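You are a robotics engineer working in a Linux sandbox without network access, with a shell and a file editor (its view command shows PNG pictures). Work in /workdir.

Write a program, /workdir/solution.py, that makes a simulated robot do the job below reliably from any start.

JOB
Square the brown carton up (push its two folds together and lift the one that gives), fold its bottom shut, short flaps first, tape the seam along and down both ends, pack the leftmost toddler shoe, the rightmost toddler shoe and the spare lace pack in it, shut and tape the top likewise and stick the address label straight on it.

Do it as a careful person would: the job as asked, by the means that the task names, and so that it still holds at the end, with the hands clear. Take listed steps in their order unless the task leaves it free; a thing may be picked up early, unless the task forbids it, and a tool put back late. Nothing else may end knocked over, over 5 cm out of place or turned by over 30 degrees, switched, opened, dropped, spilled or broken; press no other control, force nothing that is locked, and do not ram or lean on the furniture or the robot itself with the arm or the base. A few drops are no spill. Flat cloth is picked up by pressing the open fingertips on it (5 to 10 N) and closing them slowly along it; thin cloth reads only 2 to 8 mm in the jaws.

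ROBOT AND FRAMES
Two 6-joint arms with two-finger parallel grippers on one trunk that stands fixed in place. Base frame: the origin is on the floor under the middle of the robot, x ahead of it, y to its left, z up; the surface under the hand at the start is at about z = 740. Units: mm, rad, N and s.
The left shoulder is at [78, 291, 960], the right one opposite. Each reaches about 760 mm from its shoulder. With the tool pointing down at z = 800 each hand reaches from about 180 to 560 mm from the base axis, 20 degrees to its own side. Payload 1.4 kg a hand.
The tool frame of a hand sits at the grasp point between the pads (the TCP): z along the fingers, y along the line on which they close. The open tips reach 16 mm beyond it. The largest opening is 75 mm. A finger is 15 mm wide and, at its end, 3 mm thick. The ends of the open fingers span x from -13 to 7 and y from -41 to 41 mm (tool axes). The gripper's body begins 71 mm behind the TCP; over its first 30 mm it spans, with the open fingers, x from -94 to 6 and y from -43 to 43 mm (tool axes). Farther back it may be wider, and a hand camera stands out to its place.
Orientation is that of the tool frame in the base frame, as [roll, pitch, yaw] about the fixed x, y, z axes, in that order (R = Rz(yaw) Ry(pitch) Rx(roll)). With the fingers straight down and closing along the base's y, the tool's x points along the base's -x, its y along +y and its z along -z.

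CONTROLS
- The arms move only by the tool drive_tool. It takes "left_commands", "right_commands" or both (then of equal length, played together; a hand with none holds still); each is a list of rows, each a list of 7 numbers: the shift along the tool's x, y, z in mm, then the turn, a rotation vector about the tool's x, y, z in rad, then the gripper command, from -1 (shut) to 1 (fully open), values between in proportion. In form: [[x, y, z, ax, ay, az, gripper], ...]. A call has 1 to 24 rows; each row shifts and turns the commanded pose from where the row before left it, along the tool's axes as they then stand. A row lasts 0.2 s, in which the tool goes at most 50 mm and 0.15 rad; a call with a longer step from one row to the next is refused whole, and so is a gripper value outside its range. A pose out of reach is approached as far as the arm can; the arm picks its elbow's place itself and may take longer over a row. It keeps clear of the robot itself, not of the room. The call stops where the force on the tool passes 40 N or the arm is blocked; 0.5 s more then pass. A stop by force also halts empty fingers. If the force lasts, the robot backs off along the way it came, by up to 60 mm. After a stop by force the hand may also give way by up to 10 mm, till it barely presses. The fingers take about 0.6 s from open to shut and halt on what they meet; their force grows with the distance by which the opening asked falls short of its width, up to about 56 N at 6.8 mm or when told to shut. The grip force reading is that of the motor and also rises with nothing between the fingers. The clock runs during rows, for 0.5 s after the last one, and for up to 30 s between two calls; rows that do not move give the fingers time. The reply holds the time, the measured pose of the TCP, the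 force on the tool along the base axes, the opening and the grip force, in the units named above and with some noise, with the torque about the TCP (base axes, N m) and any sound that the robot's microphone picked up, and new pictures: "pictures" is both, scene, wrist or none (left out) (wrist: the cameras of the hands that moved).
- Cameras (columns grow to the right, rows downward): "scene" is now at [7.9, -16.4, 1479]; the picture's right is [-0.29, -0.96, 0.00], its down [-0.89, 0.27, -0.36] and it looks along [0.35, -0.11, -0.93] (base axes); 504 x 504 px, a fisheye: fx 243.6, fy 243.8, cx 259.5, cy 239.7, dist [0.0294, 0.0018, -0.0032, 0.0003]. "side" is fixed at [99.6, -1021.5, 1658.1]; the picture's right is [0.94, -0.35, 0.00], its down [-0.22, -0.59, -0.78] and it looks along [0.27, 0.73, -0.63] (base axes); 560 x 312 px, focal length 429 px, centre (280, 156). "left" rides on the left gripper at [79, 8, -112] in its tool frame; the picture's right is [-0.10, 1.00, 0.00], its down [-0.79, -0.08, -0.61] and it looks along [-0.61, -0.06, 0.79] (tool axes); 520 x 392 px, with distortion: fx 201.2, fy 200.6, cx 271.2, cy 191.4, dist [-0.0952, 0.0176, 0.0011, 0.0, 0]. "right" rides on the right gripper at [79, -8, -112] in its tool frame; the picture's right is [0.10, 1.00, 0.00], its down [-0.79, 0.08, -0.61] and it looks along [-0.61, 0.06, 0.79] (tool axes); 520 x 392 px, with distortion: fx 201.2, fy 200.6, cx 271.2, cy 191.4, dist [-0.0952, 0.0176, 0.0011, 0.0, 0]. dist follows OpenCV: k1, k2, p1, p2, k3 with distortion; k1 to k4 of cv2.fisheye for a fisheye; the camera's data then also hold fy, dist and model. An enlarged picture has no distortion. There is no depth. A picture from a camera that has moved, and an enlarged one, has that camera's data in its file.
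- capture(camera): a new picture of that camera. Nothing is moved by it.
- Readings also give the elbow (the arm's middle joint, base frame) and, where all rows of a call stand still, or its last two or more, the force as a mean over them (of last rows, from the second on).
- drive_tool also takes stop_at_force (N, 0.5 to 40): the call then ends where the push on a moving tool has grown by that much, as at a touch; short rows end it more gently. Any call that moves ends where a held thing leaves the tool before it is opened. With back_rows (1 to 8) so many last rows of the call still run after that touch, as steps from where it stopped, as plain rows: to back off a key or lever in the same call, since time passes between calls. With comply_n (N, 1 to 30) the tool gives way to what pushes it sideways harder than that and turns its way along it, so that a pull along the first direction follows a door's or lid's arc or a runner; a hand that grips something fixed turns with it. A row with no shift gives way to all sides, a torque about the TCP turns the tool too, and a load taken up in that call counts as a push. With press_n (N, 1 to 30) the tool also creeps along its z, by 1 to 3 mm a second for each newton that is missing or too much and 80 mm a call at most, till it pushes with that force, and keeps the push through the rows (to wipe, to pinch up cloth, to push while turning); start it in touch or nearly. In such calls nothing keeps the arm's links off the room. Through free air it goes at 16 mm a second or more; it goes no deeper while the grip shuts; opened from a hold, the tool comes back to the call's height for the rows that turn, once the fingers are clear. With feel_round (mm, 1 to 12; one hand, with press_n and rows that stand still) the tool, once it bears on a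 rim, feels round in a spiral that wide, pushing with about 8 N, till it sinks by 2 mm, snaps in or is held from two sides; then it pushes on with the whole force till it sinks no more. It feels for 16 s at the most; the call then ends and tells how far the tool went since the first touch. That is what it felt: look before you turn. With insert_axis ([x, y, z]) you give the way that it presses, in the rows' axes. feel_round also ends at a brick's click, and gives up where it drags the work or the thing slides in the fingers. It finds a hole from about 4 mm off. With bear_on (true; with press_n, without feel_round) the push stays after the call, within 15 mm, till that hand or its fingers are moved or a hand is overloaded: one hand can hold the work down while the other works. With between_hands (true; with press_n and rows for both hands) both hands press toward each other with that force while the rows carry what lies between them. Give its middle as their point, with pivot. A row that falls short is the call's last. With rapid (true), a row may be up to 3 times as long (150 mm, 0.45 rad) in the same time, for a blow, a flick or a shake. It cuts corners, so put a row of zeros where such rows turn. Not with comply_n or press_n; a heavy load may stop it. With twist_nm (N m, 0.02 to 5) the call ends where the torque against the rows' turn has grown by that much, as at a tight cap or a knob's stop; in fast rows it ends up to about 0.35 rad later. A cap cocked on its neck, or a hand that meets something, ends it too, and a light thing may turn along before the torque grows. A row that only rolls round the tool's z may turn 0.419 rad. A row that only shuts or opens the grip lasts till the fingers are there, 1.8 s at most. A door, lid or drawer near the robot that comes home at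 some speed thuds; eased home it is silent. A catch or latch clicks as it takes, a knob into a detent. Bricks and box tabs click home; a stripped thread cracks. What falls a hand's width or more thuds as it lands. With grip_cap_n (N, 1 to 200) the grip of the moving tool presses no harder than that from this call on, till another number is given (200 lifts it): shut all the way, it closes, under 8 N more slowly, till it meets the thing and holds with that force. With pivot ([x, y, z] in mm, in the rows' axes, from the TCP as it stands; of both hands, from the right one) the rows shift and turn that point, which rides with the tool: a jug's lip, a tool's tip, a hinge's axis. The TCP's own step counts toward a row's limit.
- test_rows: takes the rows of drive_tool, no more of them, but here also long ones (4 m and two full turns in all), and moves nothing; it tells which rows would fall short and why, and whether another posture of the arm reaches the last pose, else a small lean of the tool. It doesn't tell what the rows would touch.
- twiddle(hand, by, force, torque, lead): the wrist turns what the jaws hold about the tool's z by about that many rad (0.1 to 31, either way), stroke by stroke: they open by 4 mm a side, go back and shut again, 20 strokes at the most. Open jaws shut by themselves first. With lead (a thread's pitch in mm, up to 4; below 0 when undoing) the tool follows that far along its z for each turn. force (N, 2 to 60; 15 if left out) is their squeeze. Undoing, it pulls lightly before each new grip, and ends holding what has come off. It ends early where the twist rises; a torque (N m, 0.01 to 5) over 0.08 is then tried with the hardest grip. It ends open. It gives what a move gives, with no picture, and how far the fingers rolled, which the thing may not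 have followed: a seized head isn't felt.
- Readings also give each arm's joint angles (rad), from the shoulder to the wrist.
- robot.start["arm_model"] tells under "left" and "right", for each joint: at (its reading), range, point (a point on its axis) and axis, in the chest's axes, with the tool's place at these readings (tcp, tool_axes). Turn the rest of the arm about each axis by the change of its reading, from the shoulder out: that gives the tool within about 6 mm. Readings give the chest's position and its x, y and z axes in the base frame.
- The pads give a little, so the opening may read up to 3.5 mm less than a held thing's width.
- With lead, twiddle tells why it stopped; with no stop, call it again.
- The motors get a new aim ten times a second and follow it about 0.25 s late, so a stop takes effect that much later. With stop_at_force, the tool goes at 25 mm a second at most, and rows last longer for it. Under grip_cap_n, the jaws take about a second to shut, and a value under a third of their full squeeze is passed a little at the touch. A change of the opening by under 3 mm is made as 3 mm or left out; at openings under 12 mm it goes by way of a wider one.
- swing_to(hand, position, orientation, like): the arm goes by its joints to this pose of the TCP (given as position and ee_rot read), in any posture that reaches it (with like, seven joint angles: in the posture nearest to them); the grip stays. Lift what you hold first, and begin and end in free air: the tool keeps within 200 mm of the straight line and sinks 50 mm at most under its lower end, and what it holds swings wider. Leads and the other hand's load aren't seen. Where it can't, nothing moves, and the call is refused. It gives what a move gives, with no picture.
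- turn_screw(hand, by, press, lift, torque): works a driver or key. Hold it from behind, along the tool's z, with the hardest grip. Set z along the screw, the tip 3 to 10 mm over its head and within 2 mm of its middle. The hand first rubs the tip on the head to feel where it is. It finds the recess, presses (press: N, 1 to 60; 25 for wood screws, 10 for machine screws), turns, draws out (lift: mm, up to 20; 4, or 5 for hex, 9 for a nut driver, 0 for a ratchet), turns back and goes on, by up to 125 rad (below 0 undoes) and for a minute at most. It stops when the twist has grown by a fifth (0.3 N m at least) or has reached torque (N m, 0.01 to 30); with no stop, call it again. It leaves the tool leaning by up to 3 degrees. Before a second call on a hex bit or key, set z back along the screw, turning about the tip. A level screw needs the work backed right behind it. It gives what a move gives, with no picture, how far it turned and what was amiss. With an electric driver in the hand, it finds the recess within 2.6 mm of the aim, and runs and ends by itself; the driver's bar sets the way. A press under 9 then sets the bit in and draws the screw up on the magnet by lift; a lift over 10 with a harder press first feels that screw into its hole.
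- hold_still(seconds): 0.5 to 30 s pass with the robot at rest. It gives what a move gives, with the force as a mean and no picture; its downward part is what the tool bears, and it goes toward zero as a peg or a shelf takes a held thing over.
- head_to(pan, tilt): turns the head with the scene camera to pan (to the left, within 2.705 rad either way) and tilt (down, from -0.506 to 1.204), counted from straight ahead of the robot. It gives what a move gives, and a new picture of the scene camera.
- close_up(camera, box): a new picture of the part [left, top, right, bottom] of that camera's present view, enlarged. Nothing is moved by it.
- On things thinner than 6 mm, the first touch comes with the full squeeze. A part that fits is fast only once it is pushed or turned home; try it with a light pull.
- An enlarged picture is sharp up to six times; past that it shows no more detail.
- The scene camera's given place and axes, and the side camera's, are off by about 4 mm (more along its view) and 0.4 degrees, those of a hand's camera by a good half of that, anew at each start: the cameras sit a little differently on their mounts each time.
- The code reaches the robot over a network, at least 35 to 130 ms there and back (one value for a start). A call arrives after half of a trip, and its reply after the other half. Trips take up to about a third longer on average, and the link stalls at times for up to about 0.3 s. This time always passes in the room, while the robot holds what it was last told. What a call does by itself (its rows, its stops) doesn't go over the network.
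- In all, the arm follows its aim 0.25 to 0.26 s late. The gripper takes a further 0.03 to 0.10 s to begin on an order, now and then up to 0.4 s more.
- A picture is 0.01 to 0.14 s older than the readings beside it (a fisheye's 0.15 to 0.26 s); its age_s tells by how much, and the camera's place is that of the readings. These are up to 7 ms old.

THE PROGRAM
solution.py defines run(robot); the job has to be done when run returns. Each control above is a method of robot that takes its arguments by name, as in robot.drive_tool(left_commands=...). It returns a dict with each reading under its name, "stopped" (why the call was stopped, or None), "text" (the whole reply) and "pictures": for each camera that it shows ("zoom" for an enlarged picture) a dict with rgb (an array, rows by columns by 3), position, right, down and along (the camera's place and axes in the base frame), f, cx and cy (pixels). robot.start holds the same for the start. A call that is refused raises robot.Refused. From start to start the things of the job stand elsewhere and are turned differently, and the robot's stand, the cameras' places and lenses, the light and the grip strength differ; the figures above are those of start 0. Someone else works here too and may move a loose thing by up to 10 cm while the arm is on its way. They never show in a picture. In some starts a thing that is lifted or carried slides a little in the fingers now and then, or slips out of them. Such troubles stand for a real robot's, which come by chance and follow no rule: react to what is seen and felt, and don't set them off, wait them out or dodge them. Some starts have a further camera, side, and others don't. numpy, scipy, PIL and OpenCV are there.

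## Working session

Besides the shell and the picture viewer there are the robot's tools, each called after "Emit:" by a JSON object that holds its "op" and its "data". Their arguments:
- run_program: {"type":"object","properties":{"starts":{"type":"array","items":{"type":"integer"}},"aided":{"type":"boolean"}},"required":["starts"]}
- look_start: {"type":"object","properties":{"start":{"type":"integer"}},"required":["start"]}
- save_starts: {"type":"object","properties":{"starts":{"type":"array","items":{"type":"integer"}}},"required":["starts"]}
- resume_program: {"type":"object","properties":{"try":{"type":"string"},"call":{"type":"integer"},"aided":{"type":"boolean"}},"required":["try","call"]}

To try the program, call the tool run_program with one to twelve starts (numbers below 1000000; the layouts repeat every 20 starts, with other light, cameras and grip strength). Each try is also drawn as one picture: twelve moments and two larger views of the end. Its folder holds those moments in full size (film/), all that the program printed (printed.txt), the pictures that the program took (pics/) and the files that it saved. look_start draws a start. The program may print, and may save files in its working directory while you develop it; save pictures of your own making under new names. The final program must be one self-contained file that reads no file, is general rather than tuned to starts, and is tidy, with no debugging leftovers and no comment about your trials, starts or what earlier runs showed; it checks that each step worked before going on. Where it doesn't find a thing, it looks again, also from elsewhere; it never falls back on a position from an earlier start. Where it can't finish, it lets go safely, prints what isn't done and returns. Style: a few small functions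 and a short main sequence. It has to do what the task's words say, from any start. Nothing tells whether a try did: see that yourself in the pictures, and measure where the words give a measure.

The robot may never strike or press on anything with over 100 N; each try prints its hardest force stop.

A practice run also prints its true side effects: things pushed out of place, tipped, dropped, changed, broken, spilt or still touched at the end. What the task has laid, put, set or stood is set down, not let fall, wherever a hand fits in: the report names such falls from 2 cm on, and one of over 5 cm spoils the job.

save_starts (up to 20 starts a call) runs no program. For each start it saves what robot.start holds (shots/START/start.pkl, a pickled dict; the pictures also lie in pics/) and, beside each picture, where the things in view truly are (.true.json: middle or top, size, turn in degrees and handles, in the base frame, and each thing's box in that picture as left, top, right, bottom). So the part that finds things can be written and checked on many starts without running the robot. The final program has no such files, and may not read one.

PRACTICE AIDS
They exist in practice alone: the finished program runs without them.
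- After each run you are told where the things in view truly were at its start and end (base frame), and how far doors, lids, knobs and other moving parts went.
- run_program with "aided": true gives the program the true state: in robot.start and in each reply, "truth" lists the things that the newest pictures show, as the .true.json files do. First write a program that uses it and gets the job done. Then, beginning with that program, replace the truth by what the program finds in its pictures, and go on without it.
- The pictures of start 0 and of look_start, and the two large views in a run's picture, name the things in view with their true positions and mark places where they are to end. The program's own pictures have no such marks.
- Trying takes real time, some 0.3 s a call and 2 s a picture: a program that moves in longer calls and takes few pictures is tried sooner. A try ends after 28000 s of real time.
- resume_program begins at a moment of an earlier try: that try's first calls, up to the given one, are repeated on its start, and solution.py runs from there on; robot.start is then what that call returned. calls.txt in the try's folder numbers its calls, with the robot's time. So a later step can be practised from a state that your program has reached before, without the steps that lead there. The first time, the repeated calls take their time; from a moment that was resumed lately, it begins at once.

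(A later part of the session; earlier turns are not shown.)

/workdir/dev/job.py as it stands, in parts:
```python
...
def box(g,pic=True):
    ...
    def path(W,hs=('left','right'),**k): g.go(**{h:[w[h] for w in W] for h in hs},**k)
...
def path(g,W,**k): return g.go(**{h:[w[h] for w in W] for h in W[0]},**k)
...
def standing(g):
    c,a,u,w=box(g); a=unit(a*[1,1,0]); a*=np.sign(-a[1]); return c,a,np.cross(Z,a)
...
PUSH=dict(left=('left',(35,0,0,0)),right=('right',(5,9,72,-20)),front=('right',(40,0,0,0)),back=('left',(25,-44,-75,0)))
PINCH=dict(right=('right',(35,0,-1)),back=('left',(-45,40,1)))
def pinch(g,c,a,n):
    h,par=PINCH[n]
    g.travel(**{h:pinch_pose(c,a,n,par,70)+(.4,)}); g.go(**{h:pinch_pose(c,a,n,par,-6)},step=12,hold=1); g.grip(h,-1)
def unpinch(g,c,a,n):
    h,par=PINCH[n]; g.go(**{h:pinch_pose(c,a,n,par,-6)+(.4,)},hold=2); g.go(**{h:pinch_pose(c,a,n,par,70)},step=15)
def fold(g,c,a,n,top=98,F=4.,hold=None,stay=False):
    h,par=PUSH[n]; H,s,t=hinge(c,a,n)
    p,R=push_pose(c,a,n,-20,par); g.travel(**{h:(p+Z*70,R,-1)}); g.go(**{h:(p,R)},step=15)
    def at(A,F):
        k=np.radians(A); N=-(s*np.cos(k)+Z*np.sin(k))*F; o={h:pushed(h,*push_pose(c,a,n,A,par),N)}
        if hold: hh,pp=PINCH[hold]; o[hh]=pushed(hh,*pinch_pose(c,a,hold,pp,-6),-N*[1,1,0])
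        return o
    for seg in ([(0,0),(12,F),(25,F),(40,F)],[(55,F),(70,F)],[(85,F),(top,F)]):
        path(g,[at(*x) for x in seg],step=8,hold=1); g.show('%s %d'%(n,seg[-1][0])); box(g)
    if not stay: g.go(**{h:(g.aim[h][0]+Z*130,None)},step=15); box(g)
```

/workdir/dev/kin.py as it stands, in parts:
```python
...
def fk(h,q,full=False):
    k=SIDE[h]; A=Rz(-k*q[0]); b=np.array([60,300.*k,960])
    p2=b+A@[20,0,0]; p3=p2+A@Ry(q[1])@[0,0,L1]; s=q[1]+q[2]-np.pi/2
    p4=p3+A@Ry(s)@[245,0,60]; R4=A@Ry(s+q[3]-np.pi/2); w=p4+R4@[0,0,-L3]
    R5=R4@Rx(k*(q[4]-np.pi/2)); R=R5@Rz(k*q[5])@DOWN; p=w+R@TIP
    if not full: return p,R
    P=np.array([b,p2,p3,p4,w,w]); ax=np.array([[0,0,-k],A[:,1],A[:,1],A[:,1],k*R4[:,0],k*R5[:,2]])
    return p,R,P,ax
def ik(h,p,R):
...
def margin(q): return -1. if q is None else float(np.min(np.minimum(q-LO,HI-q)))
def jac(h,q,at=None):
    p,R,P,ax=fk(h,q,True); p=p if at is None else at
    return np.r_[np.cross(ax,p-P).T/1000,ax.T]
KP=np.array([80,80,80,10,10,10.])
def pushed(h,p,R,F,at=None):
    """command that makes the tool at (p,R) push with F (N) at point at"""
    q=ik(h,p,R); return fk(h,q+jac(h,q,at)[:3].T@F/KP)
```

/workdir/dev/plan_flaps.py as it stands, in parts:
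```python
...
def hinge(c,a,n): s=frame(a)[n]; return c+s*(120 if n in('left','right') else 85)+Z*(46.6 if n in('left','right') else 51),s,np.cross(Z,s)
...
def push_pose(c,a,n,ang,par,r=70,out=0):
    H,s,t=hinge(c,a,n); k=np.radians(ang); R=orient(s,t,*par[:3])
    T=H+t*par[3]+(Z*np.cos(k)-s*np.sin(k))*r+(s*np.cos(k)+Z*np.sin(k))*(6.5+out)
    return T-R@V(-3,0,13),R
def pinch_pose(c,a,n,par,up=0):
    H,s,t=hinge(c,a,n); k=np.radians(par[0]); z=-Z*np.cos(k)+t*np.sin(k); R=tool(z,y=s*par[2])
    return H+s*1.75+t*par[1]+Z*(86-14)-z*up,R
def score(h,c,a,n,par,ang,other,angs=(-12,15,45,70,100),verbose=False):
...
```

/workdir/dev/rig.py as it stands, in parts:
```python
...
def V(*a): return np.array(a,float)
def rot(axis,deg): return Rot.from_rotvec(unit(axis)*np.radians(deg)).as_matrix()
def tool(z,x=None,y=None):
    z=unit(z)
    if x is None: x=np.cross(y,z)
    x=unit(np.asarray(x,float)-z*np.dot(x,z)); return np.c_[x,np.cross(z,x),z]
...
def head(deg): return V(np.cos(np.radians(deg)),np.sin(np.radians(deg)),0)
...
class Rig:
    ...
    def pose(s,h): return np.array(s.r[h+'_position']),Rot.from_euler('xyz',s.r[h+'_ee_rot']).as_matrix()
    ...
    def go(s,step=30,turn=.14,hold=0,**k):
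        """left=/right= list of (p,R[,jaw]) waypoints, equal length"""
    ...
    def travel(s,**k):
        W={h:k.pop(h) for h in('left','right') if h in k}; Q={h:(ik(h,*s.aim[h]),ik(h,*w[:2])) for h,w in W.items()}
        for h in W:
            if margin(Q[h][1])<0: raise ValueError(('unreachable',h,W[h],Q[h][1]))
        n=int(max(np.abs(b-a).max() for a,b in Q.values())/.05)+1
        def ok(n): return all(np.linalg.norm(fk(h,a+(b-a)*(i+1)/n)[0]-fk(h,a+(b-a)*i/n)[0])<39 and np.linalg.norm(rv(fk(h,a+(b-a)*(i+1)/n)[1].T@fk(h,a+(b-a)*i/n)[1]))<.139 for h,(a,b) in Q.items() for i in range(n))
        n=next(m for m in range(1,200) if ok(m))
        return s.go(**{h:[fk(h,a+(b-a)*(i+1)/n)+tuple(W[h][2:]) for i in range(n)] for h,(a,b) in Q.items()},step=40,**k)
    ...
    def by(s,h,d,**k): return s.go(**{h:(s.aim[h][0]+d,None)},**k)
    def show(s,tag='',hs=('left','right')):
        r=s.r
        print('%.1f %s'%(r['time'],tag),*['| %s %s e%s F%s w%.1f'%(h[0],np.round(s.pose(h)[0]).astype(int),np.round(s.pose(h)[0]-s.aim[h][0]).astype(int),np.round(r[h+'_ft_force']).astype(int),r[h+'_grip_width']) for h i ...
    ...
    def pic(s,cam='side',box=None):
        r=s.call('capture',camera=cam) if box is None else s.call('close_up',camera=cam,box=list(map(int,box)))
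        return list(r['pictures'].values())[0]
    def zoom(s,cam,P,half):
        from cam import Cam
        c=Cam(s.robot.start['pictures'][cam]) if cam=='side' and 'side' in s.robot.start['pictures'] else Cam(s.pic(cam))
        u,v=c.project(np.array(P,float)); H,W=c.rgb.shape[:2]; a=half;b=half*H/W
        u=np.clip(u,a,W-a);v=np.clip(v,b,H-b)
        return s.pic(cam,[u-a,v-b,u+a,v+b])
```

Emit:
{"op": "resume_program", "data": {"try": "027_start3", "call": 56, "aided": true}}

```text
start 3: the program ran to its end; ended at 103 s after 24 calls; force stops 0; side effects: shoe carton right bottom is still touched; picture: runs/030_start3/film.png
truly, at the start (base frame, mm): brown carton middle [405.0, -44.0, 742.0], turned -102.0 degrees; toddler shoe middle [570.0, 231.0, 771.0], turned -128.0 degrees; brown carton inside top [362.0, -34.0, 828.0], turned -102.0 degrees; toddler shoe middle [501.0, 129.0, 771.0], turned -113.0 degrees; spare lace pack middle [434.0, 261.0, 754.0], turned -31.0 degrees; address label middle [673.0, 30.0, 815.0], turned -102.0 degrees; brown carton front bottom flap middle [313.0, -24.0, 742.0], turned to 0.0 degrees (shut 90.0, open 0.0); brown carton left bottom flap middle [325.0, 10.0, 749.0], turned to 0.0 degrees (shut 90.0, open 0.0); brown carton back bottom flap middle [278.0, -190.0, 752.0], turned to 0.0 degrees (shut 90.0, open 0.0); brown carton right bottom flap middle [274.0, -225.0, 745.0], turned to -0.0 degrees (shut 90.0, open 0.0); brown carton left wall middle [413.0, -9.0, 749.0], turned to 2.0 degrees (shut 90.0, open 0.0); brown carton back wall middle [370.0, -210.0, 752.0], turned to 178.0 degrees (shut 90.0, open 0.0); brown carton right wall middle [362.0, -244.0, 745.0], turned to 2.0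 degrees (shut 90.0, open 0.0); brown carton left top flap middle [500.0, -28.0, 749.0], turned to 0.0 degrees (shut 90.0, open 0.0); brown carton front top flap middle [497.0, -63.0, 742.0], turned to 0.0 degrees (shut 90.0, open 0.0); brown carton back top flap middle [461.0, -229.0, 752.0], turned to 0.0 degrees (shut 90.0, open 0.0)
truly, at the end (base frame, mm): brown carton middle [307.0, -183.0, 876.0], turned -64.0 degrees; brown carton inside top [385.0, -144.0, 921.0], turned -64.0 degrees; toddler shoe middle [502.0, 130.0, 771.0], turned -114.0 degrees; brown carton right bottom flap middle [438.0, -252.0, 966.0], turned to 1.7 degrees (shut 90.0, open 0.0); brown carton left bottom flap middle [340.0, -53.0, 961.0], turned to 28.8 degrees (shut 90.0, open 0.0); brown carton front bottom flap middle [308.0, -183.0, 970.0], turned to 0.6 degrees (shut 90.0, open 0.0); brown carton right wall middle [439.0, -253.0, 876.0], turned to 90.4 degrees (shut 90.0, open 0.0); brown carton back bottom flap middle [462.0, -104.0, 970.0], turned to -0.0 degrees (shut 90.0, open 0.0); brown carton left wall middle [330.0, -35.0, 876.0], turned to 90.4 degrees (shut 90.0, open 0.0); brown carton back wall middle [462.0, -104.0, 876.0], turned to 89.6 degrees (shut 90.0, open 0.0); brown carton right top flap middle [439.0, -253.0, 787.0], turned to -0.0 degrees (shut 90.0, open 0.0); brown carton left top flap middle [331.0, -35.0, 787.0], turned to 1.2 degrees (shut 90.0, open 0.0); brown carton back top flap middle [462.0, -105.0, 783.0], turned to 0.7 degrees (shut 90.0, open 0.0); brown carton front top flap middle [307.0, -183.0, 783.0], turned to 0.3 degrees (shut 90.0, open 0.0); carton leaflet middle [658.0, -373.0, 873.0], turned -107.0 degrees; red tape gun middle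 [242.0, -484.0, 769.0], turned 49.0 degrees
truly, parts that move: brown carton front bottom flap turns from 90 (shut) to 0 (open) degrees: 0 at the start, 0 to 0.6 on the way, 0.6 at the end; brown carton left bottom flap turns from 90 (shut) to 0 (open) degrees: 0 at the start, 0 to 54.9 on the way, 28.8 at the end; brown carton back bottom flap turns from 90 (shut) to 0 (open) degrees: 0 at the start, 0 to 0 on the way, -0 at the end; brown carton right bottom flap turns from 90 (shut) to 0 (open) degrees: -0 at the start, -0 to 1.8 on the way, 1.7 at the end; brown carton left wall turns from 90 (shut) to 0 (open) degrees: 2 at the start, 2 to 91 on the way, 90.4 at the end; brown carton back wall turns from 90 (shut) to 0 (open) degrees: 178 at the start, 89 to 178 on the way, 89.6 at the end; brown carton right wall turns from 90 (shut) to 0 (open) degrees: 2 at the start, 2 to 91 on the way, 90.4 at the end; brown carton left top flap turns from 90 (shut) to 0 (open) degrees: 0 at the start, 0 to 1.2 on the way, 1.2 at the end
before tcp [-131.   13.  133.] F [6.2 1.8 3.4] ([-121.0, 18.0, 1.0], 89.4) ([-121.0, 19.0, 91.0], -0.0) ([-5.0, -75.0, 95.0], 0.2)
0 tcp [-108.   13.  143.] F [-6.5 -0.3 -3.4] ([-121.0, 18.0, 1.0], 89.4) ([-121.0, 19.0, 91.0], 0.3) ([-5.0, -75.0, 95.0], 0.2)
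5 tcp [-101.   14.  143.] F [-6.4 -2.1 -2.5] ([-120.0, 18.0, 1.0], 90.2) ([-116.0, 19.0, 91.0], 5.3) ([-3.0, -76.0, 96.0], 0.2)
12 tcp [-87.  13. 143.] F [-12.5   1.   -5.1] ([-114.0, 19.0, 1.0], 90.6) ([-105.0, 19.0, 90.0], 10.6) ([3.0, -75.0, 96.0], 0.2)
20 tcp [-81.  13. 142.] F [-2.5  0.2  2.6] ([-112.0, 20.0, 1.0], 90.8) ([-101.0, 19.0, 90.0], 14.2) ([5.0, -76.0, 96.0], 0.2)
30 tcp [-71.  13. 139.] F [-7.3  0.8  0.5] ([-111.0, 19.0, 1.0], 90.9) ([-95.0, 19.0, 88.0], 22.3) ([5.0, -76.0, 96.0], 0.2)
45 tcp [-54.  12. 128.] F [-9.3 -0.2  0.7] ([-112.0, 20.0, 1.0], 91.0) ([-85.0, 19.0, 82.0], 38.4) ([5.0, -76.0, 96.0], 0.2)
60 tcp [-41.  11. 114.] F [-10.    0.   -0.5] ([-112.0, 20.0, 1.0], 91.0) ([-77.0, 18.0, 74.0], 53.5) ([5.0, -76.0, 96.0], 0.2)
75 tcp [-40.  11. 112.] F [-7.6 -1.2  7.8] ([-111.0, 19.0, 0.0], 90.9) ([-76.0, 18.0, 72.0], 54.7) ([5.0, -75.0, 95.0], 0.5)
90 tcp [-39.  10. 111.] F [ 0.2  0.6 18.9] ([-110.0, 19.0, 0.0], 90.5) ([-76.0, 17.0, 72.0], 54.9) ([6.0, -75.0, 94.0], 0.6)
   TIGHT left 3 of 4 [ 1.01  0.77  0.57  1.52  1.54 -1.6 ]
back tcp [-43.  12. 156.] F [-11.1   0.3  -6.1] ([-111.0, 18.0, 0.0], 90.4) ([-90.0, 18.0, 85.0], 28.8) ([6.0, -75.0, 94.0], 0.6)
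```

```bash
cd /workdir
python - <<'E'
import re
s=open('dev/job.py').read()
s=s[:s.index('def fold(g')]+'''
def pad_push(g,c,a):
    h='left'; H,s,t=hinge(c,a,'left'); f=np.cross(Z,a); R=tool(-Z+a*.45,x=f); k=np.sign(R[:,1]@a)
    def at(A,F,r=70):
        A=np.radians(A); N=s*np.cos(A)+Z*np.sin(A); T=H+f*25+(Z*np.cos(A)-s*np.sin(A))*r+N*3.5
        return dict(left=pushed(h,T-R@V(-3,-k*20,16),R,-N*F)+(40/37.5-1,),right=pushed('right',*pinch_pose(c,a,'right',PINCH['right'][1],-6),N*F*[1,1,0]))
    p=at(-25,0)['left']; g.travel(left=(p[0]+Z*20,R,p[2])); g.go(left=p,step=10)
    path(g,[at(*x) for x in((0,0),(12,2),(30,3),(50,4))],step=8); box(g)
    path(g,[at(*x) for x in((30,0),(0,0),(-25,0))],step=15); box(g)
def fold(g,c,a,n,top=135,hold=None,stay=False,start=-20):
    h,par=PUSH[n]; H,s,t=hinge(c,a,n); K=1. if n in('left','right') else 1.4
    def P(A): return par if n!='right' else np.array(par)+(V(25,5,10,0)-par)*np.clip((A-30)/55,0,1)
    p,R=push_pose(c,a,n,start,P(start)); g.travel(**{h:(p+Z*25+s*15,R,-1)}); g.go(**{h:(p,R)},step=15)
    def at(A,F=1):
        k=np.radians(A); N=-(s*np.cos(k)+Z*np.sin(k))*K*F*np.clip(A/10,0,1)*(1.5+A/20); o={h:pushed(h,*push_pose(c,a,n,A,P(A),66),N)}
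        if hold: hh,pp=PINCH[hold]; o[hh]=pushed(hh,*pinch_pose(c,a,hold,pp,-6),-N*[1,1,0])
        return o
    for seg in ([0,12,25,40,55],[70,88],[105,120,135]):
        if seg[-1]<=top+1: path(g,[at(x) for x in seg if x>start],step=8,hold=1); g.show('%s %d'%(n,seg[-1])); box(g)
    if not stay: path(g,[at(x,0) for x in(120,100,80,60,40,25) if x<top],step=15); box(g)
'''
open('dev/job.py','w').write(s)
E
cat > solution.py <<'E'
import sys; sys.path.insert(0,'/workdir/dev')
from job import *
def run(robot):
    g=Rig(robot)
    c=V(379.5,-135.5,876); a=head(-63)
    pad_push(g,c,a)
    fold(g,c,a,'left',hold='right',start=0)
    g.by('left',Z*60)
    pinch(g,c,a,'back'); unpinch(g,c,a,'right'); box(g)
    fold(g,c,a,'right',hold='back')
    g.pic('right')
E
python tools/dry.py 27 81 | grep -v box
```

```text
80.8 left 55 | l [343 -67 965] e[0 0 0] F[ 0 -1 -3] w0.0 | r [ 431 -232  988] e[0 0 0] F[-4  1  0] w2.7
80.8 left 88 | l [338 -62 912] e[0 0 0] F[ 0 -1 -3] w0.0 | r [ 437 -242  990] e[0 0 0] F[-4  1  0] w2.7
80.8 left 135 | l [309 -14 847] e[0 0 0] F[ 0 -1 -3] w0.0 | r [ 454 -268  996] e[0 0 0] F[-4  1  0] w2.7
   TIGHT right 4 of 5 [ 0.03  0.46  1.06  1.52  1.43 -0.76]
80.8 right 55 | l [ 445  -74 1003] e[0 0 0] F[ 0 -1 -3] w0.0 | r [ 392 -200  970] e[0 0 0] F[-4  1  0] w2.7
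80.8 right 88 | l [441 -65 995] e[0 0 0] F[ 0 -1 -3] w0.0 | r [ 402 -195  928] e[0 0 0] F[-4  1  0] w2.7
80.8 right 135 | l [428 -40 978] e[0 0 0] F[ 0 -1 -3] w0.0 | r [ 424 -232  878] e[0 0 0] F[-4  1  0] w2.7
```

Emit:
{"op": "resume_program", "data": {"try": "027_start3", "call": 56, "aided": true}}

```text
start 3: the program ran to its end; ended at 137 s after 45 calls; force stops 0; side effects: shoe carton back bottom is still touched; shoe carton right bottom is still touched; picture: runs/031_start3/film.png
truly, at the start (base frame, mm): brown carton middle [405.0, -44.0, 742.0], turned -102.0 degrees; toddler shoe middle [570.0, 231.0, 771.0], turned -128.0 degrees; brown carton inside top [362.0, -34.0, 828.0], turned -102.0 degrees; toddler shoe middle [501.0, 129.0, 771.0], turned -113.0 degrees; spare lace pack middle [434.0, 261.0, 754.0], turned -31.0 degrees; address label middle [673.0, 30.0, 815.0], turned -102.0 degrees; brown carton front bottom flap middle [313.0, -24.0, 742.0], turned to 0.0 degrees (shut 90.0, open 0.0); brown carton left bottom flap middle [325.0, 10.0, 749.0], turned to 0.0 degrees (shut 90.0, open 0.0); brown carton back bottom flap middle [278.0, -190.0, 752.0], turned to 0.0 degrees (shut 90.0, open 0.0); brown carton right bottom flap middle [274.0, -225.0, 745.0], turned to -0.0 degrees (shut 90.0, open 0.0); brown carton left wall middle [413.0, -9.0, 749.0], turned to 2.0 degrees (shut 90.0, open 0.0); brown carton back wall middle [370.0, -210.0, 752.0], turned to 178.0 degrees (shut 90.0, open 0.0); brown carton right wall middle [362.0, -244.0, 745.0], turned to 2.0 degrees (shut 90.0, open 0.0); brown carton left top flap middle [500.0, -28.0, 749.0], turned to 0.0 degrees (shut 90.0, open 0.0); brown carton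 front top flap middle [497.0, -63.0, 742.0], turned to 0.0 degrees (shut 90.0, open 0.0); brown carton back top flap middle [461.0, -229.0, 752.0], turned to 0.0 degrees (shut 90.0, open 0.0)
truly, at the end (base frame, mm): brown carton middle [303.0, -146.0, 876.0], turned -64.0 degrees; toddler shoe middle [570.0, 231.0, 771.0], turned -128.0 degrees; brown carton inside top [381.0, -107.0, 921.0], turned -64.0 degrees; toddler shoe middle [502.0, 130.0, 771.0], turned -114.0 degrees; spare lace pack middle [434.0, 261.0, 754.0], turned -31.0 degrees; address label middle [673.0, 30.0, 815.0], turned -102.0 degrees; brown carton back bottom flap middle [458.0, -76.0, 970.0], turned to 4.6 degrees (shut 90.0, open 0.0); brown carton right bottom flap middle [436.0, -218.0, 966.0], turned to 2.1 degrees (shut 90.0, open 0.0); brown carton left bottom flap middle [346.0, -40.0, 918.0], turned to 96.4 degrees (shut 90.0, open 0.0); brown carton right wall middle [436.0, -220.0, 876.0], turned to 87.7 degrees (shut 90.0, open 0.0); brown carton back wall middle [461.0, -75.0, 876.0], turned to 92.3 degrees (shut 90.0, open 0.0); brown carton front bottom flap middle [303.0, -146.0, 970.0], turned to -0.2 degrees (shut 90.0, open 0.0); brown carton left wall middle [328.0, -1.0, 876.0], turned to 87.7 degrees (shut 90.0, open 0.0); brown carton right top flap middle [436.0, -220.0, 786.0], turned to -0.7 degrees (shut 90.0, open 0.0); brown carton back top flap middle [457.0, -77.0, 783.0], turned to 6.8 degrees (shut 90.0, open 0.0); brown carton left top flap middle [328.0, -2.0, 786.0], turned to 1.2 degrees (shut 90.0, open 0.0)
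truly, parts that move: brown carton front bottom flap turns from 90 (shut) to 0 (open) degrees: 0 at the start, -0.2 to 0.2 on the way, -0.2 at the end; brown carton left bottom flap turns from 90 (shut) to 0 (open) degrees: 0 at the start, 0 to 148.1 on the way, 96.4 at the end; brown carton back bottom flap turns from 90 (shut) to 0 (open) degrees: 0 at the start, 0 to 5.6 on the way, 4.6 at the end; brown carton right bottom flap turns from 90 (shut) to 0 (open) degrees: -0 at the start, -0.6 to 2.2 on the way, 2.1 at the end; brown carton left wall turns from 90 (shut) to 0 (open) degrees: 2 at the start, 2 to 89.4 on the way, 87.7 at the end; brown carton back wall turns from 90 (shut) to 0 (open) degrees: 178 at the start, 90.6 to 178 on the way, 92.3 at the end; brown carton right wall turns from 90 (shut) to 0 (open) degrees: 2 at the start, 2 to 89.4 on the way, 87.7 at the end; brown carton left top flap turns from 90 (shut) to 0 (open) degrees: 0 at the start, 0 to 1.2 on the way, 1.2 at the end
    box [ 382.5 -136.5  877. ] a [ 0.44 -0.9   0.  ] w [ 0.9   0.44 -0.01] bbf=-0 btf=1 bw=92 fbf=0 lbf=47 ltf=1 lw=88 rbf=0 rtf=-0 rw=88
    box [ 381.5 -136.   877. ] a [ 0.45 -0.89  0.  ] w [ 0.89  0.45 -0.01] bbf=-0 btf=1 bw=92 fbf=0 lbf=21 ltf=1 lw=88 rbf=0 rtf=-0 rw=88
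100.4 left 55 | l [341 -61 974] e[-2  6 10] F[-4  6  2] w0.0 | r [ 441 -241  993] e[10 -9  5] F[-2 -1 -1] w2.7
    box [ 380.5 -135.   877. ] a [ 0.45 -0.89  0.  ] w [ 0.89  0.45 -0.01] bbf=-0 bw=93 fbf=0 ftf=-0 lbf=55 ltf=1 lw=87 rbf=0 rtf=-0 rw=87
102.9 left 88 | l [346 -71 936] e[ 8 -9 23] F[1 0 5] w0.0 | r [ 442 -243  993] e[ 5 -1  3] F[-1  0  0] w2.7
    box [ 381.5 -135.   877. ] a [ 0.45 -0.89  0.  ] w [ 0.89  0.45 -0.01] bbf=-0 btf=2 bw=92 fbf=-0 ftf=-0 lbf=98 ltf=1 lw=88 rbf=0 rw=88
106.4 left 135 | l [336 -54 882] e[ 27 -41  35] F[ 3 -7  7] w0.0 | r [ 444 -246  993] e[-10  22  -3] F[-6  4 -1] w2.7
    box [ 382.5 -134.5  877. ] a [ 0.46 -0.89  0.  ] w [ 0.89  0.46 -0.01] bbf=-0 btf=2 bw=93 fbf=-0 ftf=-0 lbf=148 ltf=1 lw=87 rbf=-1 rw=87
    box [ 384. -133.  877.] a [ 0.44 -0.9   0.  ] w [ 0.9   0.44 -0.01] bbf=-0 bw=92 fbf=-0 ftf=-0 lbf=97 ltf=1 lw=88 rbf=-1 rtf=-0 rw=88
    box [ 383.5 -136.   876. ] a [ 0.46 -0.89  0.  ] w [0.89 0.46 0.  ] bbf=3 btf=1 bw=92 fbf=-0 lbf=97 ltf=1 lw=88 rbf=-0 rtf=-0 rw=88
   TIGHT right 4 of 5 [ 0.03  0.46  1.06  1.52  1.43 -0.76]
127.5 right 55 | l [440 -57 996] e[-5 17 -7] F[-3  7  2] w2.7 | r [ 427 -261  997] e[ 34 -60  27] F[  6 -11  12] w0.0
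    box [ 384.  -130.5  876. ] a [ 0.44 -0.9   0.  ] w [0.9  0.44 0.  ] bbf=3 btf=2 bw=92 fbf=-0 lbf=96 ltf=1 lw=88 rbf=2 rtf=-0 rw=88
129.9 right 88 | l [444 -52 995] e[ 3 13  0] F[-1  7  0] w3.1 | r [ 449 -251  990] e[ 47 -56  61] F[  2 -11  24] w0.0
    box [ 389.5 -125.5  876. ] a [ 0.46 -0.89  0.  ] w [0.89 0.46 0.  ] bbf=3 btf=6 bw=92 fbf=-0 lbf=96 ltf=1 lw=88 rbf=2 rtf=-0 rw=88
132.8 right 135 | l [448 -39 991] e[20  1 13] F[5 0 1] w2.7 | r [ 493 -249  965] e[ 69 -17  88] F[-1 -7 28] w0.0
    box [ 399. -117.  874.] a [ 0.52 -0.85  0.  ] w [ 0.85  0.52 -0.02] bbf=6 btf=18 bw=92 fbf=-0 lbf=96 ltf=1 lw=88 rbf=2 rtf=-1 rw=88
    box [ 382.  -110.5  876. ] a [ 0.44 -0.9   0.  ] w [0.9  0.44 0.  ] bbf=5 btf=7 bw=92 fbf=-0 lbf=96 ltf=1 lw=88 rbf=2 rtf=-1 rw=88
```

```bash
cd /workdir
cut -c1-110 runs/031_start3/calls.txt | sed -n 74,100p | tr '\n' ';'
python - <<'E'
s=open('dev/plan_flaps.py').read()
s=s.replace("""R=tool(z,y=s*par[2])
    return H+s*1.75+t*par[1]+Z*(86-14)-z*up,R""","""R=tool(z,y=s*par[2]); Q=rot(t,par[3] if len(par)>3 else 0)
    return H+Q@(s*1.75+t*par[1]+Z*(86-14)-z*up),Q@R""")
open('dev/plan_flaps.py','w').write(s)
s=open('dev/job.py').read()
s=s.replace("back=('left',(-45,40,1)))","back=('left',(-45,40,1,10)))").replace("([0,12,25,40,55],[70,88],[105,120,135])","([0,12,25,40,55],[70,85],[100,112,122])")
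open('dev/job.py','w').write(s)
E
cat > solution.py <<'E'
import sys; sys.path.insert(0,'/workdir/dev')
from job import *
def run(robot):
    g=Rig(robot)
    c=V(384,-133,876); a=head(-63)
    pinch(g,c,a,'back'); unpinch(g,c,a,'right'); box(g)
    fold(g,c,a,'right',hold='back')
    g.by('right',Z*25); g.go(right=(c-np.cross(Z,a)*140+Z*190,push_pose(c,a,'front',0,PUSH['front'][1])[1]))
    fold(g,c,a,'front',85,hold='back',stay=True)
    unpinch(g,c,a,'back'); box(g)
    fold(g,c,a,'back',85,stay=True)
    g.zoom('side',c+Z*60,70); g.zoom('scene',c+Z*60,70)
E
python tools/dry.py 31 113 | grep -v box
```

```text
74 106.5 s capture;75 106.7 s capture;76 110.7 s drive_tool;77 110.8 s capture;78 111.0 s capture;79 112.0 s drive_tool;80 113.2 s drive_tool;81 115.5 s drive_tool;82 117.3 s drive_tool;83 118.7 s drive_tool;84 120.5 s drive_tool;85 120.7 s capture;86 120.8 s capture;87 122.4 s drive_tool;88 123.6 s drive_tool;89 127.5 s drive_tool;90 127.6 s capture;91 127.7 s capture;92 129.9 s drive_tool;93 130.1 s capture;94 130.2 s capture;95 132.8 s drive_tool;96 133.0 s capture;97 133.1 s capture;98 137.1 s drive_tool;99 137.2 s capture;100 137.3 s capture;   TIGHT right 4 of 5 [ 0.03  0.49  1.02  1.53  1.43 -0.75]
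112.0 right 55 | l [ 460  -65 1000] e[0 0 0] F[-6  6 -5] w0.0 | r [ 397 -198  970] e[0 0 0] F[-3  0  0] w2.7
112.0 right 85 | l [457 -58 995] e[0 0 0] F[-6  6 -5] w0.0 | r [ 406 -192  932] e[0 0 0] F[-3  0  0] w2.7
112.0 right 122 | l [447 -42 983] e[0 0 0] F[-6  6 -5] w0.0 | r [ 419 -216  888] e[0 0 0] F[-3  0  0] w2.7
112.0 front 55 | l [435 -66 992] e[0 0 0] F[-6  6 -5] w0.0 | r [ 344 -154  969] e[0 0 0] F[-3  0  0] w2.7
112.0 front 85 | l [451 -58 993] e[0 0 0] F[-6  6 -5] w0.0 | r [ 331 -160  917] e[0 0 0] F[-3  0  0] w2.7Traceback (most recent call last):
  File "/workdir/tools/dry.py", line 28, in <module>
    os.chdir(tempfile.mkdtemp()); runpy.run_path('/workdir/solution.py')['run'](M())
                                  ~~~~~~~~~~~~~~~~~~~~~~~~~~~~~~~~~~~~~~~~~~~~~^^^^^
  File "/workdir/solution.py", line 11, in run
    fold(g,c,a,'back',85,stay=True)
    ~~~~^^^^^^^^^^^^^^^^^^^^^^^^^^^
  File "/workdir/dev/job.py", line 107, in fold
    p,R=push_pose(c,a,n,start,P(start)); g.travel(**{h:(p+Z*25+s*15,R,-1)}); g.go(**{h:(p,R)},step=15)
                                         ~~~~~~~~^^^^^^^^^^^^^^^^^^^^^^^^^^
  File "/workdir/dev/rig.py", line 87, in travel
    if margin(Q[h][1])<0: raise ValueError(('unreachable',h,W[h],Q[h][1]))
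                          ^^^^^^^^^^^^^^^^^^^^^^^^^^^^^^^^^^^^^^^^^^^^^^^^
ValueError: ('unreachable', 'left', (array([ 499.46,  -62.41, 1022.23]), array([[-0.07,  1.  ,  0.02],
       [ 0.68,  0.06, -0.73],
       [-0.73, -0.04, -0.68]]), -1), None)
```

```bash
cd /workdir; cat >> dev/job.py <<'E'
def seam_hold(c,a,A,F,along=60,jaw=56,pitch=40):
    "left hand, open jaws: outer pad folds the back flap, both tips end on the two flaps"
    H,s,t=hinge(c,a,'back'); k=np.radians(A); N=s*np.cos(k)+Z*np.sin(k)
    R=rot(t,-np.clip(90-A,0,40)*.4)@tool(-Z-t*np.tan(np.radians(pitch)),y=s); R=R if R[:,0]@t>0 else R@Rz(np.pi)
    y=np.sign(R[:,1]@s); r=57+np.clip(90-A,0,60)/5
    T=H+t*along+(Z*np.cos(k)-s*np.sin(k))*r+N*3.5
    return pushed('left',T-R@V(5,y*jaw/2,16),R,-N*F)+(jaw/37.5-1,)
E
cat > solution.py <<'E'
import sys; sys.path.insert(0,'/workdir/dev')
from job import *
def run(robot):
    g=Rig(robot)
    c=V(384,-133,876); a=head(-63)
    pinch(g,c,a,'back'); unpinch(g,c,a,'right'); box(g)
    fold(g,c,a,'right',hold='back')
    g.by('right',Z*25); g.go(right=(c-np.cross(Z,a)*140+Z*190,push_pose(c,a,'front',0,PUSH['front'][1])[1]))
    fold(g,c,a,'front',85,hold='back',stay=True)
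    g.go(right=pushed('right',*push_pose(c,a,'front',90,PUSH['front'][1],66),-Z*16),step=6)
    unpinch(g,c,a,'back'); c,a,f=standing(g)
    p=seam_hold(c,a,-25,0); g.travel(left=(p[0]+Z*35,p[1],p[2])); g.go(left=p,step=10)
    for seg in(((0,0),(15,3),(40,5)),((60,7),(75,8)),((90,9),(90,20))):
        g.go(left=[seam_hold(c,a,*x) for x in seg],step=8,hold=1); g.show(seg); box(g)
    g.go(right=(g.aim['right'][0]+Z*120-f*60,None)); g.show('free'); box(g)
    g.zoom('side',c+Z*60,70); g.zoom('scene',c+Z*60,70)
E
python tools/dry.py 31 113 | grep -v box
```

```text
   TIGHT right 4 of 5 [ 0.03  0.49  1.02  1.53  1.43 -0.75]
112.0 right 55 | l [ 460  -65 1000] e[0 0 0] F[-6  6 -5] w0.0 | r [ 397 -198  970] e[0 0 0] F[-3  0  0] w2.7
112.0 right 85 | l [457 -58 995] e[0 0 0] F[-6  6 -5] w0.0 | r [ 406 -192  932] e[0 0 0] F[-3  0  0] w2.7
112.0 right 122 | l [447 -42 983] e[0 0 0] F[-6  6 -5] w0.0 | r [ 419 -216  888] e[0 0 0] F[-3  0  0] w2.7
112.0 front 55 | l [435 -66 992] e[0 0 0] F[-6  6 -5] w0.0 | r [ 344 -154  969] e[0 0 0] F[-3  0  0] w2.7
112.0 front 85 | l [451 -58 993] e[0 0 0] F[-6  6 -5] w0.0 | r [ 331 -160  917] e[0 0 0] F[-3  0  0] w2.7
112.0 ((0, 0), (15, 3), (40, 5)) | l [340 -69 966] e[0 0 0] F[-6  6 -5] w0.0 | r [ 296 -178  884] e[0 0 0] F[-3  0  0] w2.7
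112.0 ((60, 7), (75, 8)) | l [323 -54 916] e[0 0 0] F[-6  6 -5] w0.0 | r [ 296 -178  884] e[0 0 0] F[-3  0  0] w2.7
112.0 ((90, 9), (90, 20)) | l [300  -2 855] e[0 0 0] F[-6  6 -5] w0.0 | r [ 296 -178  884] e[0 0 0] F[-3  0  0] w2.7
112.0 free | l [300  -2 855] e[0 0 0] F[-6  6 -5] w0.0 | r [ 242 -205 1004] e[0 0 0] F[-3  0  0] w2.7
```

```bash
cd /workdir; python - <<'E'
s=open('dev/job.py').read()
s=s.replace("k=np.radians(A); N=s*np.cos(k)+Z*np.sin(k)\n    R=rot(t,-np","k=np.radians(A); N=s*np.cos(k)+Z*np.sin(k); pitch=18+np.clip(90-A,0,90)/90*20\n    R=rot(t,-np")
open('dev/job.py','w').write(s)
E
sed -i "s/PUSH\['front'\]\[1\],66),-Z\*16/(25,0,0,0),66),-Z*15/" solution.py; python tools/dry.py 31 113 | grep -v box | tail -4
```

```text
112.0 ((0, 0), (15, 3), (40, 5)) | l [343 -75 971] e[0 0 0] F[-6  6 -5] w0.0 | r [ 323 -165  907] e[0 0 0] F[-3  0  0] w2.7
112.0 ((60, 7), (75, 8)) | l [334 -72 930] e[0 0 0] F[-6  6 -5] w0.0 | r [ 323 -165  907] e[0 0 0] F[-3  0  0] w2.7
112.0 ((90, 9), (90, 20)) | l [335 -50 879] e[0 0 0] F[-6  6 -5] w0.0 | r [ 323 -165  907] e[0 0 0] F[-3  0  0] w2.7
112.0 free | l [335 -50 879] e[0 0 0] F[-6  6 -5] w0.0 | r [ 269 -191 1027] e[0 0 0] F[-3  0  0] w2.7
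```

Emit:
{"op": "resume_program", "data": {"try": "031_start3", "call": 79, "aided": true}}

```text
start 3: the program ran to its end; ended at 167 s after 54 calls; force stops 0; side effects: shoe carton left bottom is still touched; shoe carton back bottom is still touched; picture: runs/032_start3/film.png
truly, at the start (base frame, mm): brown carton middle [405.0, -44.0, 742.0], turned -102.0 degrees; toddler shoe middle [570.0, 231.0, 771.0], turned -128.0 degrees; brown carton inside top [362.0, -34.0, 828.0], turned -102.0 degrees; toddler shoe middle [501.0, 129.0, 771.0], turned -113.0 degrees; spare lace pack middle [434.0, 261.0, 754.0], turned -31.0 degrees; address label middle [673.0, 30.0, 815.0], turned -102.0 degrees; brown carton front bottom flap middle [313.0, -24.0, 742.0], turned to 0.0 degrees (shut 90.0, open 0.0); brown carton left bottom flap middle [325.0, 10.0, 749.0], turned to 0.0 degrees (shut 90.0, open 0.0); brown carton back bottom flap middle [278.0, -190.0, 752.0], turned to 0.0 degrees (shut 90.0, open 0.0); brown carton right bottom flap middle [274.0, -225.0, 745.0], turned to -0.0 degrees (shut 90.0, open 0.0); brown carton left wall middle [413.0, -9.0, 749.0], turned to 2.0 degrees (shut 90.0, open 0.0); brown carton back wall middle [370.0, -210.0, 752.0], turned to 178.0 degrees (shut 90.0, open 0.0); brown carton right wall middle [362.0, -244.0, 745.0], turned to 2.0 degrees (shut 90.0, open 0.0); brown carton left top flap middle [500.0, -28.0, 749.0], turned to 0.0 degrees (shut 90.0, open 0.0); brown carton front top flap middle [497.0, -63.0, 742.0], turned to 0.0 degrees (shut 90.0, open 0.0); brown carton back top flap middle [461.0, -229.0, 752.0], turned to 0.0 degrees (shut 90.0, open 0.0)
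truly, at the end (base frame, mm): brown carton middle [391.0, -138.0, 876.0], turned -56.0 degrees; toddler shoe middle [570.0, 231.0, 771.0], turned -128.0 degrees; brown carton inside top [463.0, -89.0, 921.0], turned -56.0 degrees; toddler shoe middle [502.0, 130.0, 771.0], turned -114.0 degrees; spare lace pack middle [434.0, 261.0, 754.0], turned -31.0 degrees; address label middle [673.0, 30.0, 815.0], turned -102.0 degrees; brown carton left bottom flap middle [419.0, -23.0, 924.0], turned to 89.4 degrees (shut 90.0, open 0.0); brown carton back bottom flap middle [529.0, -42.0, 970.0], turned to 7.7 degrees (shut 90.0, open 0.0); brown carton back wall middle [533.0, -39.0, 876.0], turned to 89.2 degrees (shut 90.0, open 0.0); brown carton left wall middle [394.0, 13.0, 876.0], turned to 90.8 degrees (shut 90.0, open 0.0); brown carton front bottom flap middle [392.0, -137.0, 970.0], turned to 1.3 degrees (shut 90.0, open 0.0); brown carton right bottom flap middle [507.0, -156.0, 938.0], turned to 69.4 degrees (shut 90.0, open 0.0); brown carton back top flap middle [533.0, -39.0, 783.0], turned to 0.0 degrees (shut 90.0, open 0.0); brown carton left top flap middle [394.0, 12.0, 786.0], turned to 1.1 degrees (shut 90.0, open 0.0); brown carton right wall middle [530.0, -189.0, 876.0], turned to 90.8 degrees (shut 90.0, open 0.0); brown carton front top flap middle [393.0, -137.0, 783.0], turned to 3.3 degrees (shut 90.0, open 0.0)
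truly, parts that move: brown carton front bottom flap turns from 90 (shut) to 0 (open) degrees: 0 at the start, -0.2 to 10.8 on the way, 1.3 at the end; brown carton left bottom flap turns from 90 (shut) to 0 (open) degrees: 0 at the start, 0 to 148.1 on the way, 89.4 at the end; brown carton back bottom flap turns from 90 (shut) to 0 (open) degrees: 0 at the start, -7.1 to 10.3 on the way, 7.7 at the end; brown carton right bottom flap turns from 90 (shut) to 0 (open) degrees: -0 at the start, -0.6 to 131.1 on the way, 69.4 at the end; brown carton left wall turns from 90 (shut) to 0 (open) degrees: 2 at the start, 2 to 92.5 on the way, 90.8 at the end; brown carton back wall turns from 90 (shut) to 0 (open) degrees: 178 at the start, 87.5 to 178 on the way, 89.2 at the end; brown carton right wall turns from 90 (shut) to 0 (open) degrees: 2 at the start, 2 to 92.5 on the way, 90.8 at the end; brown carton left top flap turns from 90 (shut) to 0 (open) degrees: 0 at the start, 0 to 1.2 on the way, 1.1 at the end
95] e[-7 11 -5] F[-4  5  1] w2.7 | r [ 405 -222  978] e[  8 -24   8] F[ 0 -5  3] w0.0
    box [ 387.  -131.   876.5] a [ 0.43 -0.9  -0.  ] w [0.9  0.43 0.01] bbf=-5 btf=3 bw=92 fbf=-0 ftf=-0 lbf=88 lw=88 rbf=43 rtf=-0 rw=88
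129.8 right 85 | l [454 -54 995] e[-2  4  0] F[-1  2  1] w2.7 | r [ 404 -205  944] e[ -2 -13  12] F[-1 -2  5] w0.0
    box [ 387.5 -131.   876.5] a [ 0.43 -0.9  -0.  ] w [0.9  0.43 0.01] bbf=-5 btf=4 bw=92 fbf=-0 ftf=-0 lbf=88 lw=88 rbf=86 rtf=-0 rw=88
132.4 right 122 | l [454 -52 995] e[  8 -10  12] F[ 4 -4  2] w2.7 | r [ 415 -207  895] e[-4  9  7] F[-4  2  2] w0.0
    box [ 391.5 -142.   877.5] a [ 0.47 -0.88 -0.  ] w [ 0.88  0.47 -0.01] bbf=-6 btf=4 bw=88 fbf=-0 ftf=-0 lbf=84 lw=92 rbf=131 rtf=-0 rw=92
    box [ 391.5 -136.   877. ] a [ 0.48 -0.88  0.  ] w [0.88 0.48 0.  ] bbf=-6 btf=1 bw=92 fbf=-0 ftf=-0 lbf=84 lw=88 rbf=69 rtf=-0 rw=88
144.9 front 55 | l [465 -49 994] e[30 17  2] F[-1  6  0] w2.7 | r [ 319 -167  958] e[-25 -13 -12] F[-8 -3  2] w0.0
    box [ 407.5 -131.   881. ] a [ 0.51 -0.86  0.  ] w [ 0.86  0.5  -0.06] bbf=-0 btf=4 bw=92 fbf=8 ftf=-0 lbf=84 ltf=1 lw=88 rbf=69 rw=88
147.6 front 85 | l [480 -38 994] e[29 20  1] F[3 3 0] w2.7 | r [ 336 -158  939] e[ 5  2 21] F[-8 -4 11] w0.0
    box [ 429.  -118.5  876. ] a [ 0.53 -0.85  0.  ] w [0.85 0.53 0.  ] bbf=-0 btf=6 bw=91 fbf=10 ftf=-3 lbf=84 ltf=1 lw=89 rbf=70 rw=89
    box [484. -79. 876.] a [ 0.52 -0.85  0.  ] w [0.85 0.52 0.  ] bbf=1 bw=91 fbf=1 ftf=-1 lbf=84 ltf=1 lw=89 rbf=69 rtf=-0 rw=89
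159.3 ((0, 0), (15, 3), (40, 5)) | l [468  -2 992] e[32 24 25] F[0 9 0] w56.4 | r [ 320 -165  910] e[-2  0  3] F[0 0 3] w0.0
    box [465.5 -86.5 876. ] a [ 0.55 -0.83  0.  ] w [0.83 0.55 0.  ] bbf=9 btf=2 bw=89 fbf=4 ftf=6 lbf=84 ltf=1 lw=91 rbf=70 rw=91
161.6 ((60, 7), (75, 8)) | l [470  -5 962] e[43 19 36] F[-4 11  3] w56.4 | r [ 316 -168  910] e[-7 -3  3] F[-1  0  3] w0.0
    box [463.  -87.5 876. ] a [ 0.56 -0.83  0.  ] w [0.83 0.56 0.  ] bbf=10 btf=0 bw=89 fbf=3 ftf=6 lbf=84 ltf=1 lw=91 rbf=70 rw=91
164.5 ((90, 9), (90, 20)) | l [473  -5 944] e[45  1 71] F[ 0  2 18] w56.1 | r [ 316 -168  910] e[-7 -3  3] F[0 0 2] w0.0
    box [462. -88. 876.] a [ 0.56 -0.83  0.  ] w [0.83 0.56 0.  ] bbf=8 btf=0 bw=89 fbf=4 ftf=3 lbf=89 ltf=1 lw=91 rbf=69 rw=91
166.4 free | l [473  -5 944] e[45  1 71] F[ 0  3 18] w56.1 | r [ 272 -195 1020] e[ 0  1 -7] F[ 0  0 -4] w0.0
    box [462. -88. 876.] a [ 0.56 -0.83  0.  ] w [0.83 0.56 0.  ] bbf=8 btf=0 bw=89 fbf=1 ftf=3 lbf=89 ltf=1 lw=91 rbf=69 rw=91
```

```bash
cd /workdir
python - <<'E'
s=open('dev/rig.py').read()
s+='''
    dq={}
    def track(s,W,cap=8,gain=.8,reset=False,**k):
        """W: list of {hand:(p,R,jaw,F)}; one call; then learns a joint offset worth at most cap newtons"""
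        if reset: s.dq={}
        def cmd(h,p,R,jaw,F=None):
            q=ik(h,p,R)
            if margin(q)<0: raise ValueError(('unreachable',h,p,q))
            return fk(h,q+s.dq.get(h,0)+(0 if F is None else jac(h,q)[:3].T@F/KP))+(jaw,)
        r=s.go(**{h:[cmd(h,*w[h]) for w in W] for h in W[0]},**k)
        for h,w in W[-1].items():
            lim=cap*V(.4,.4,.35,.25,.18,.06)/KP
            s.dq[h]=np.clip(s.dq.get(h,0)+gain*(ik(h,*w[:2])-ik(h,*s.pose(h))),-lim,lim)
        s.err={h:s.pose(h)[0]-w[0] for h,w in W[-1].items()}
        return r
'''
open('dev/rig.py','w').write(s)
s=open('dev/job.py').read()
s+='''
def fold2(g,c,a,n,angs,hold=None,start=-20,back=True):
    h,par=PUSH[n]; H,s,t=hinge(c,a,n); K=1. if n in('left','right') else 1.4
    def P(A):
        p=np.array(par,float)
        if n=='right': p+=(V(25,5,10,0)-p)*np.clip((A-30)/55,0,1)
        p[0]*=np.clip((155-A)/65,0,1); return p
    p,R=push_pose(c,a,n,start,P(start)); g.travel(**{h:(p+Z*25+s*15,R,-1)}); g.go(**{h:(p,R)},step=15); g.dq={}
    def at(A,F=1):
        k=np.radians(A); N=-(s*np.cos(k)+Z*np.sin(k))*K*F*np.clip(A/10,0,1)*(2+A/40); o={h:push_pose(c,a,n,A,P(A),64)+(-1,N)}
        if hold: hh,pp=PINCH[hold]; o[hh]=pinch_pose(c,a,hold,pp,-6)+(-1,-N*[1,1,0])
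        return o
    last=start
    for A in angs:
        g.track([at(x) for x in np.linspace(last,A,3)[1:]],step=10); last=A; g.pic('side'); T={t['name']:t for t in g.truth}
        print('  ',A,T.get('brown carton %s bottom flap'%n,{}).get('now'),*[e.round(0) for e in g.err.values()],end=';')
    print()
    if back: g.track([at(x,0) for x in(150,130,110,90,70,50,25) if x<last],step=15,reset=True)
    box(g)
'''
open('dev/job.py','w').write(s)
E
cat > solution.py <<'E'
import sys; sys.path.insert(0,'/workdir/dev')
from job import *
def run(robot):
    g=Rig(robot)
    c=V(381.5,-136,876); a=head(-63)
    A=(0,15,35,60,90,115,140,155,166,166)
    fold2(g,c,a,'left',A[2:],hold='right',start=0)
    g.by('left',Z*60)
    pinch(g,c,a,'back'); unpinch(g,c,a,'right'); box(g)
    fold2(g,c,a,'right',A,hold='back')
    g.by('right',Z*25); g.go(right=(c-np.cross(Z,a)*140+Z*190,push_pose(c,a,'front',0,PUSH['front'][1])[1]))
    fold2(g,c,a,'front',(0,15,35,60,80,88),hold='back',back=False)
E
grep -n "" runs/031_start3/calls.txt | sed -n 57,68p | tr '\n' ';'; python tools/dry.py 31 94 | grep -v box
```

```text
57:57 85.3 s drive_tool;58:58 86.4 s drive_tool;59:59 90.2 s drive_tool;60:60 90.3 s capture;61:61 90.4 s capture;62:62 92.9 s drive_tool;63:63 93.0 s capture;64:64 93.1 s capture;65:65 96.4 s drive_tool;66:66 97.4 s drive_tool;67:67 100.4 s drive_tool;68:68 100.6 s capture;   35 21.3 [ 3. -7. -1.] [-7. 10. -2.];   60 21.3 [-4.  5. -9.] [ 0. -1.  0.];   90 21.3 [ -8.  13. -13.] [ 5. -8.  2.];   115 21.3 [-5. 10. -5.] [  7. -10.   2.];   140 21.3 [-4.  8.  1.] [  7. -11.   2.];   155 21.3 [-2.  5.  4.] [ 5. -7.  1.];   166 21.3 [-2.  5.  3.] [ 3. -4.  1.];   166 21.3 [-0.  1.  1.] [ 1. -1.  0.];
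   TIGHT right 4 of 5 [ 0.03  0.47  1.04  1.52  1.43 -0.76]
   0 0.2 [-0.  0.  0.] [0. 0. 0.];   15 0.2 [-7.  9. -1.] [ 5. -8.  7.];   35 0.2 [-1.  2. -2.] [ 1. -2.  1.];   60 0.2 [ 1. -2. -4.] [-1.  2. -1.];   90 0.2 [ 4. -9. -4.] [-4.  7. -5.];   115 0.2 [ 4. -9. -1.] [-5.  9. -6.];   140 0.2 [ 5. -9.  3.] [-6. 10. -7.];   155 0.2 [ 4. -5.  4.] [-3.  6. -4.];   166 0.2 [ 5. -3.  4.] [-2.  4. -3.];   166 0.2 [ 1. -1.  1.] [-0.  1. -1.];
   0 0.2 [-0.  0. -0.] [0. 0. 0.];   15 0.2 [12.  6.  8.] [-19.  -9.  -1.];   35 0.2 [-2. -1. -4.] [-4. -2. -0.];   60 0.2 [-11.  -5. -11.] [4. 2. 0.];   80 0.2 [-14.  -7. -13.] [10.  5.  1.];   88 0.2 [-8. -4. -7.] [7. 3. 1.];
```

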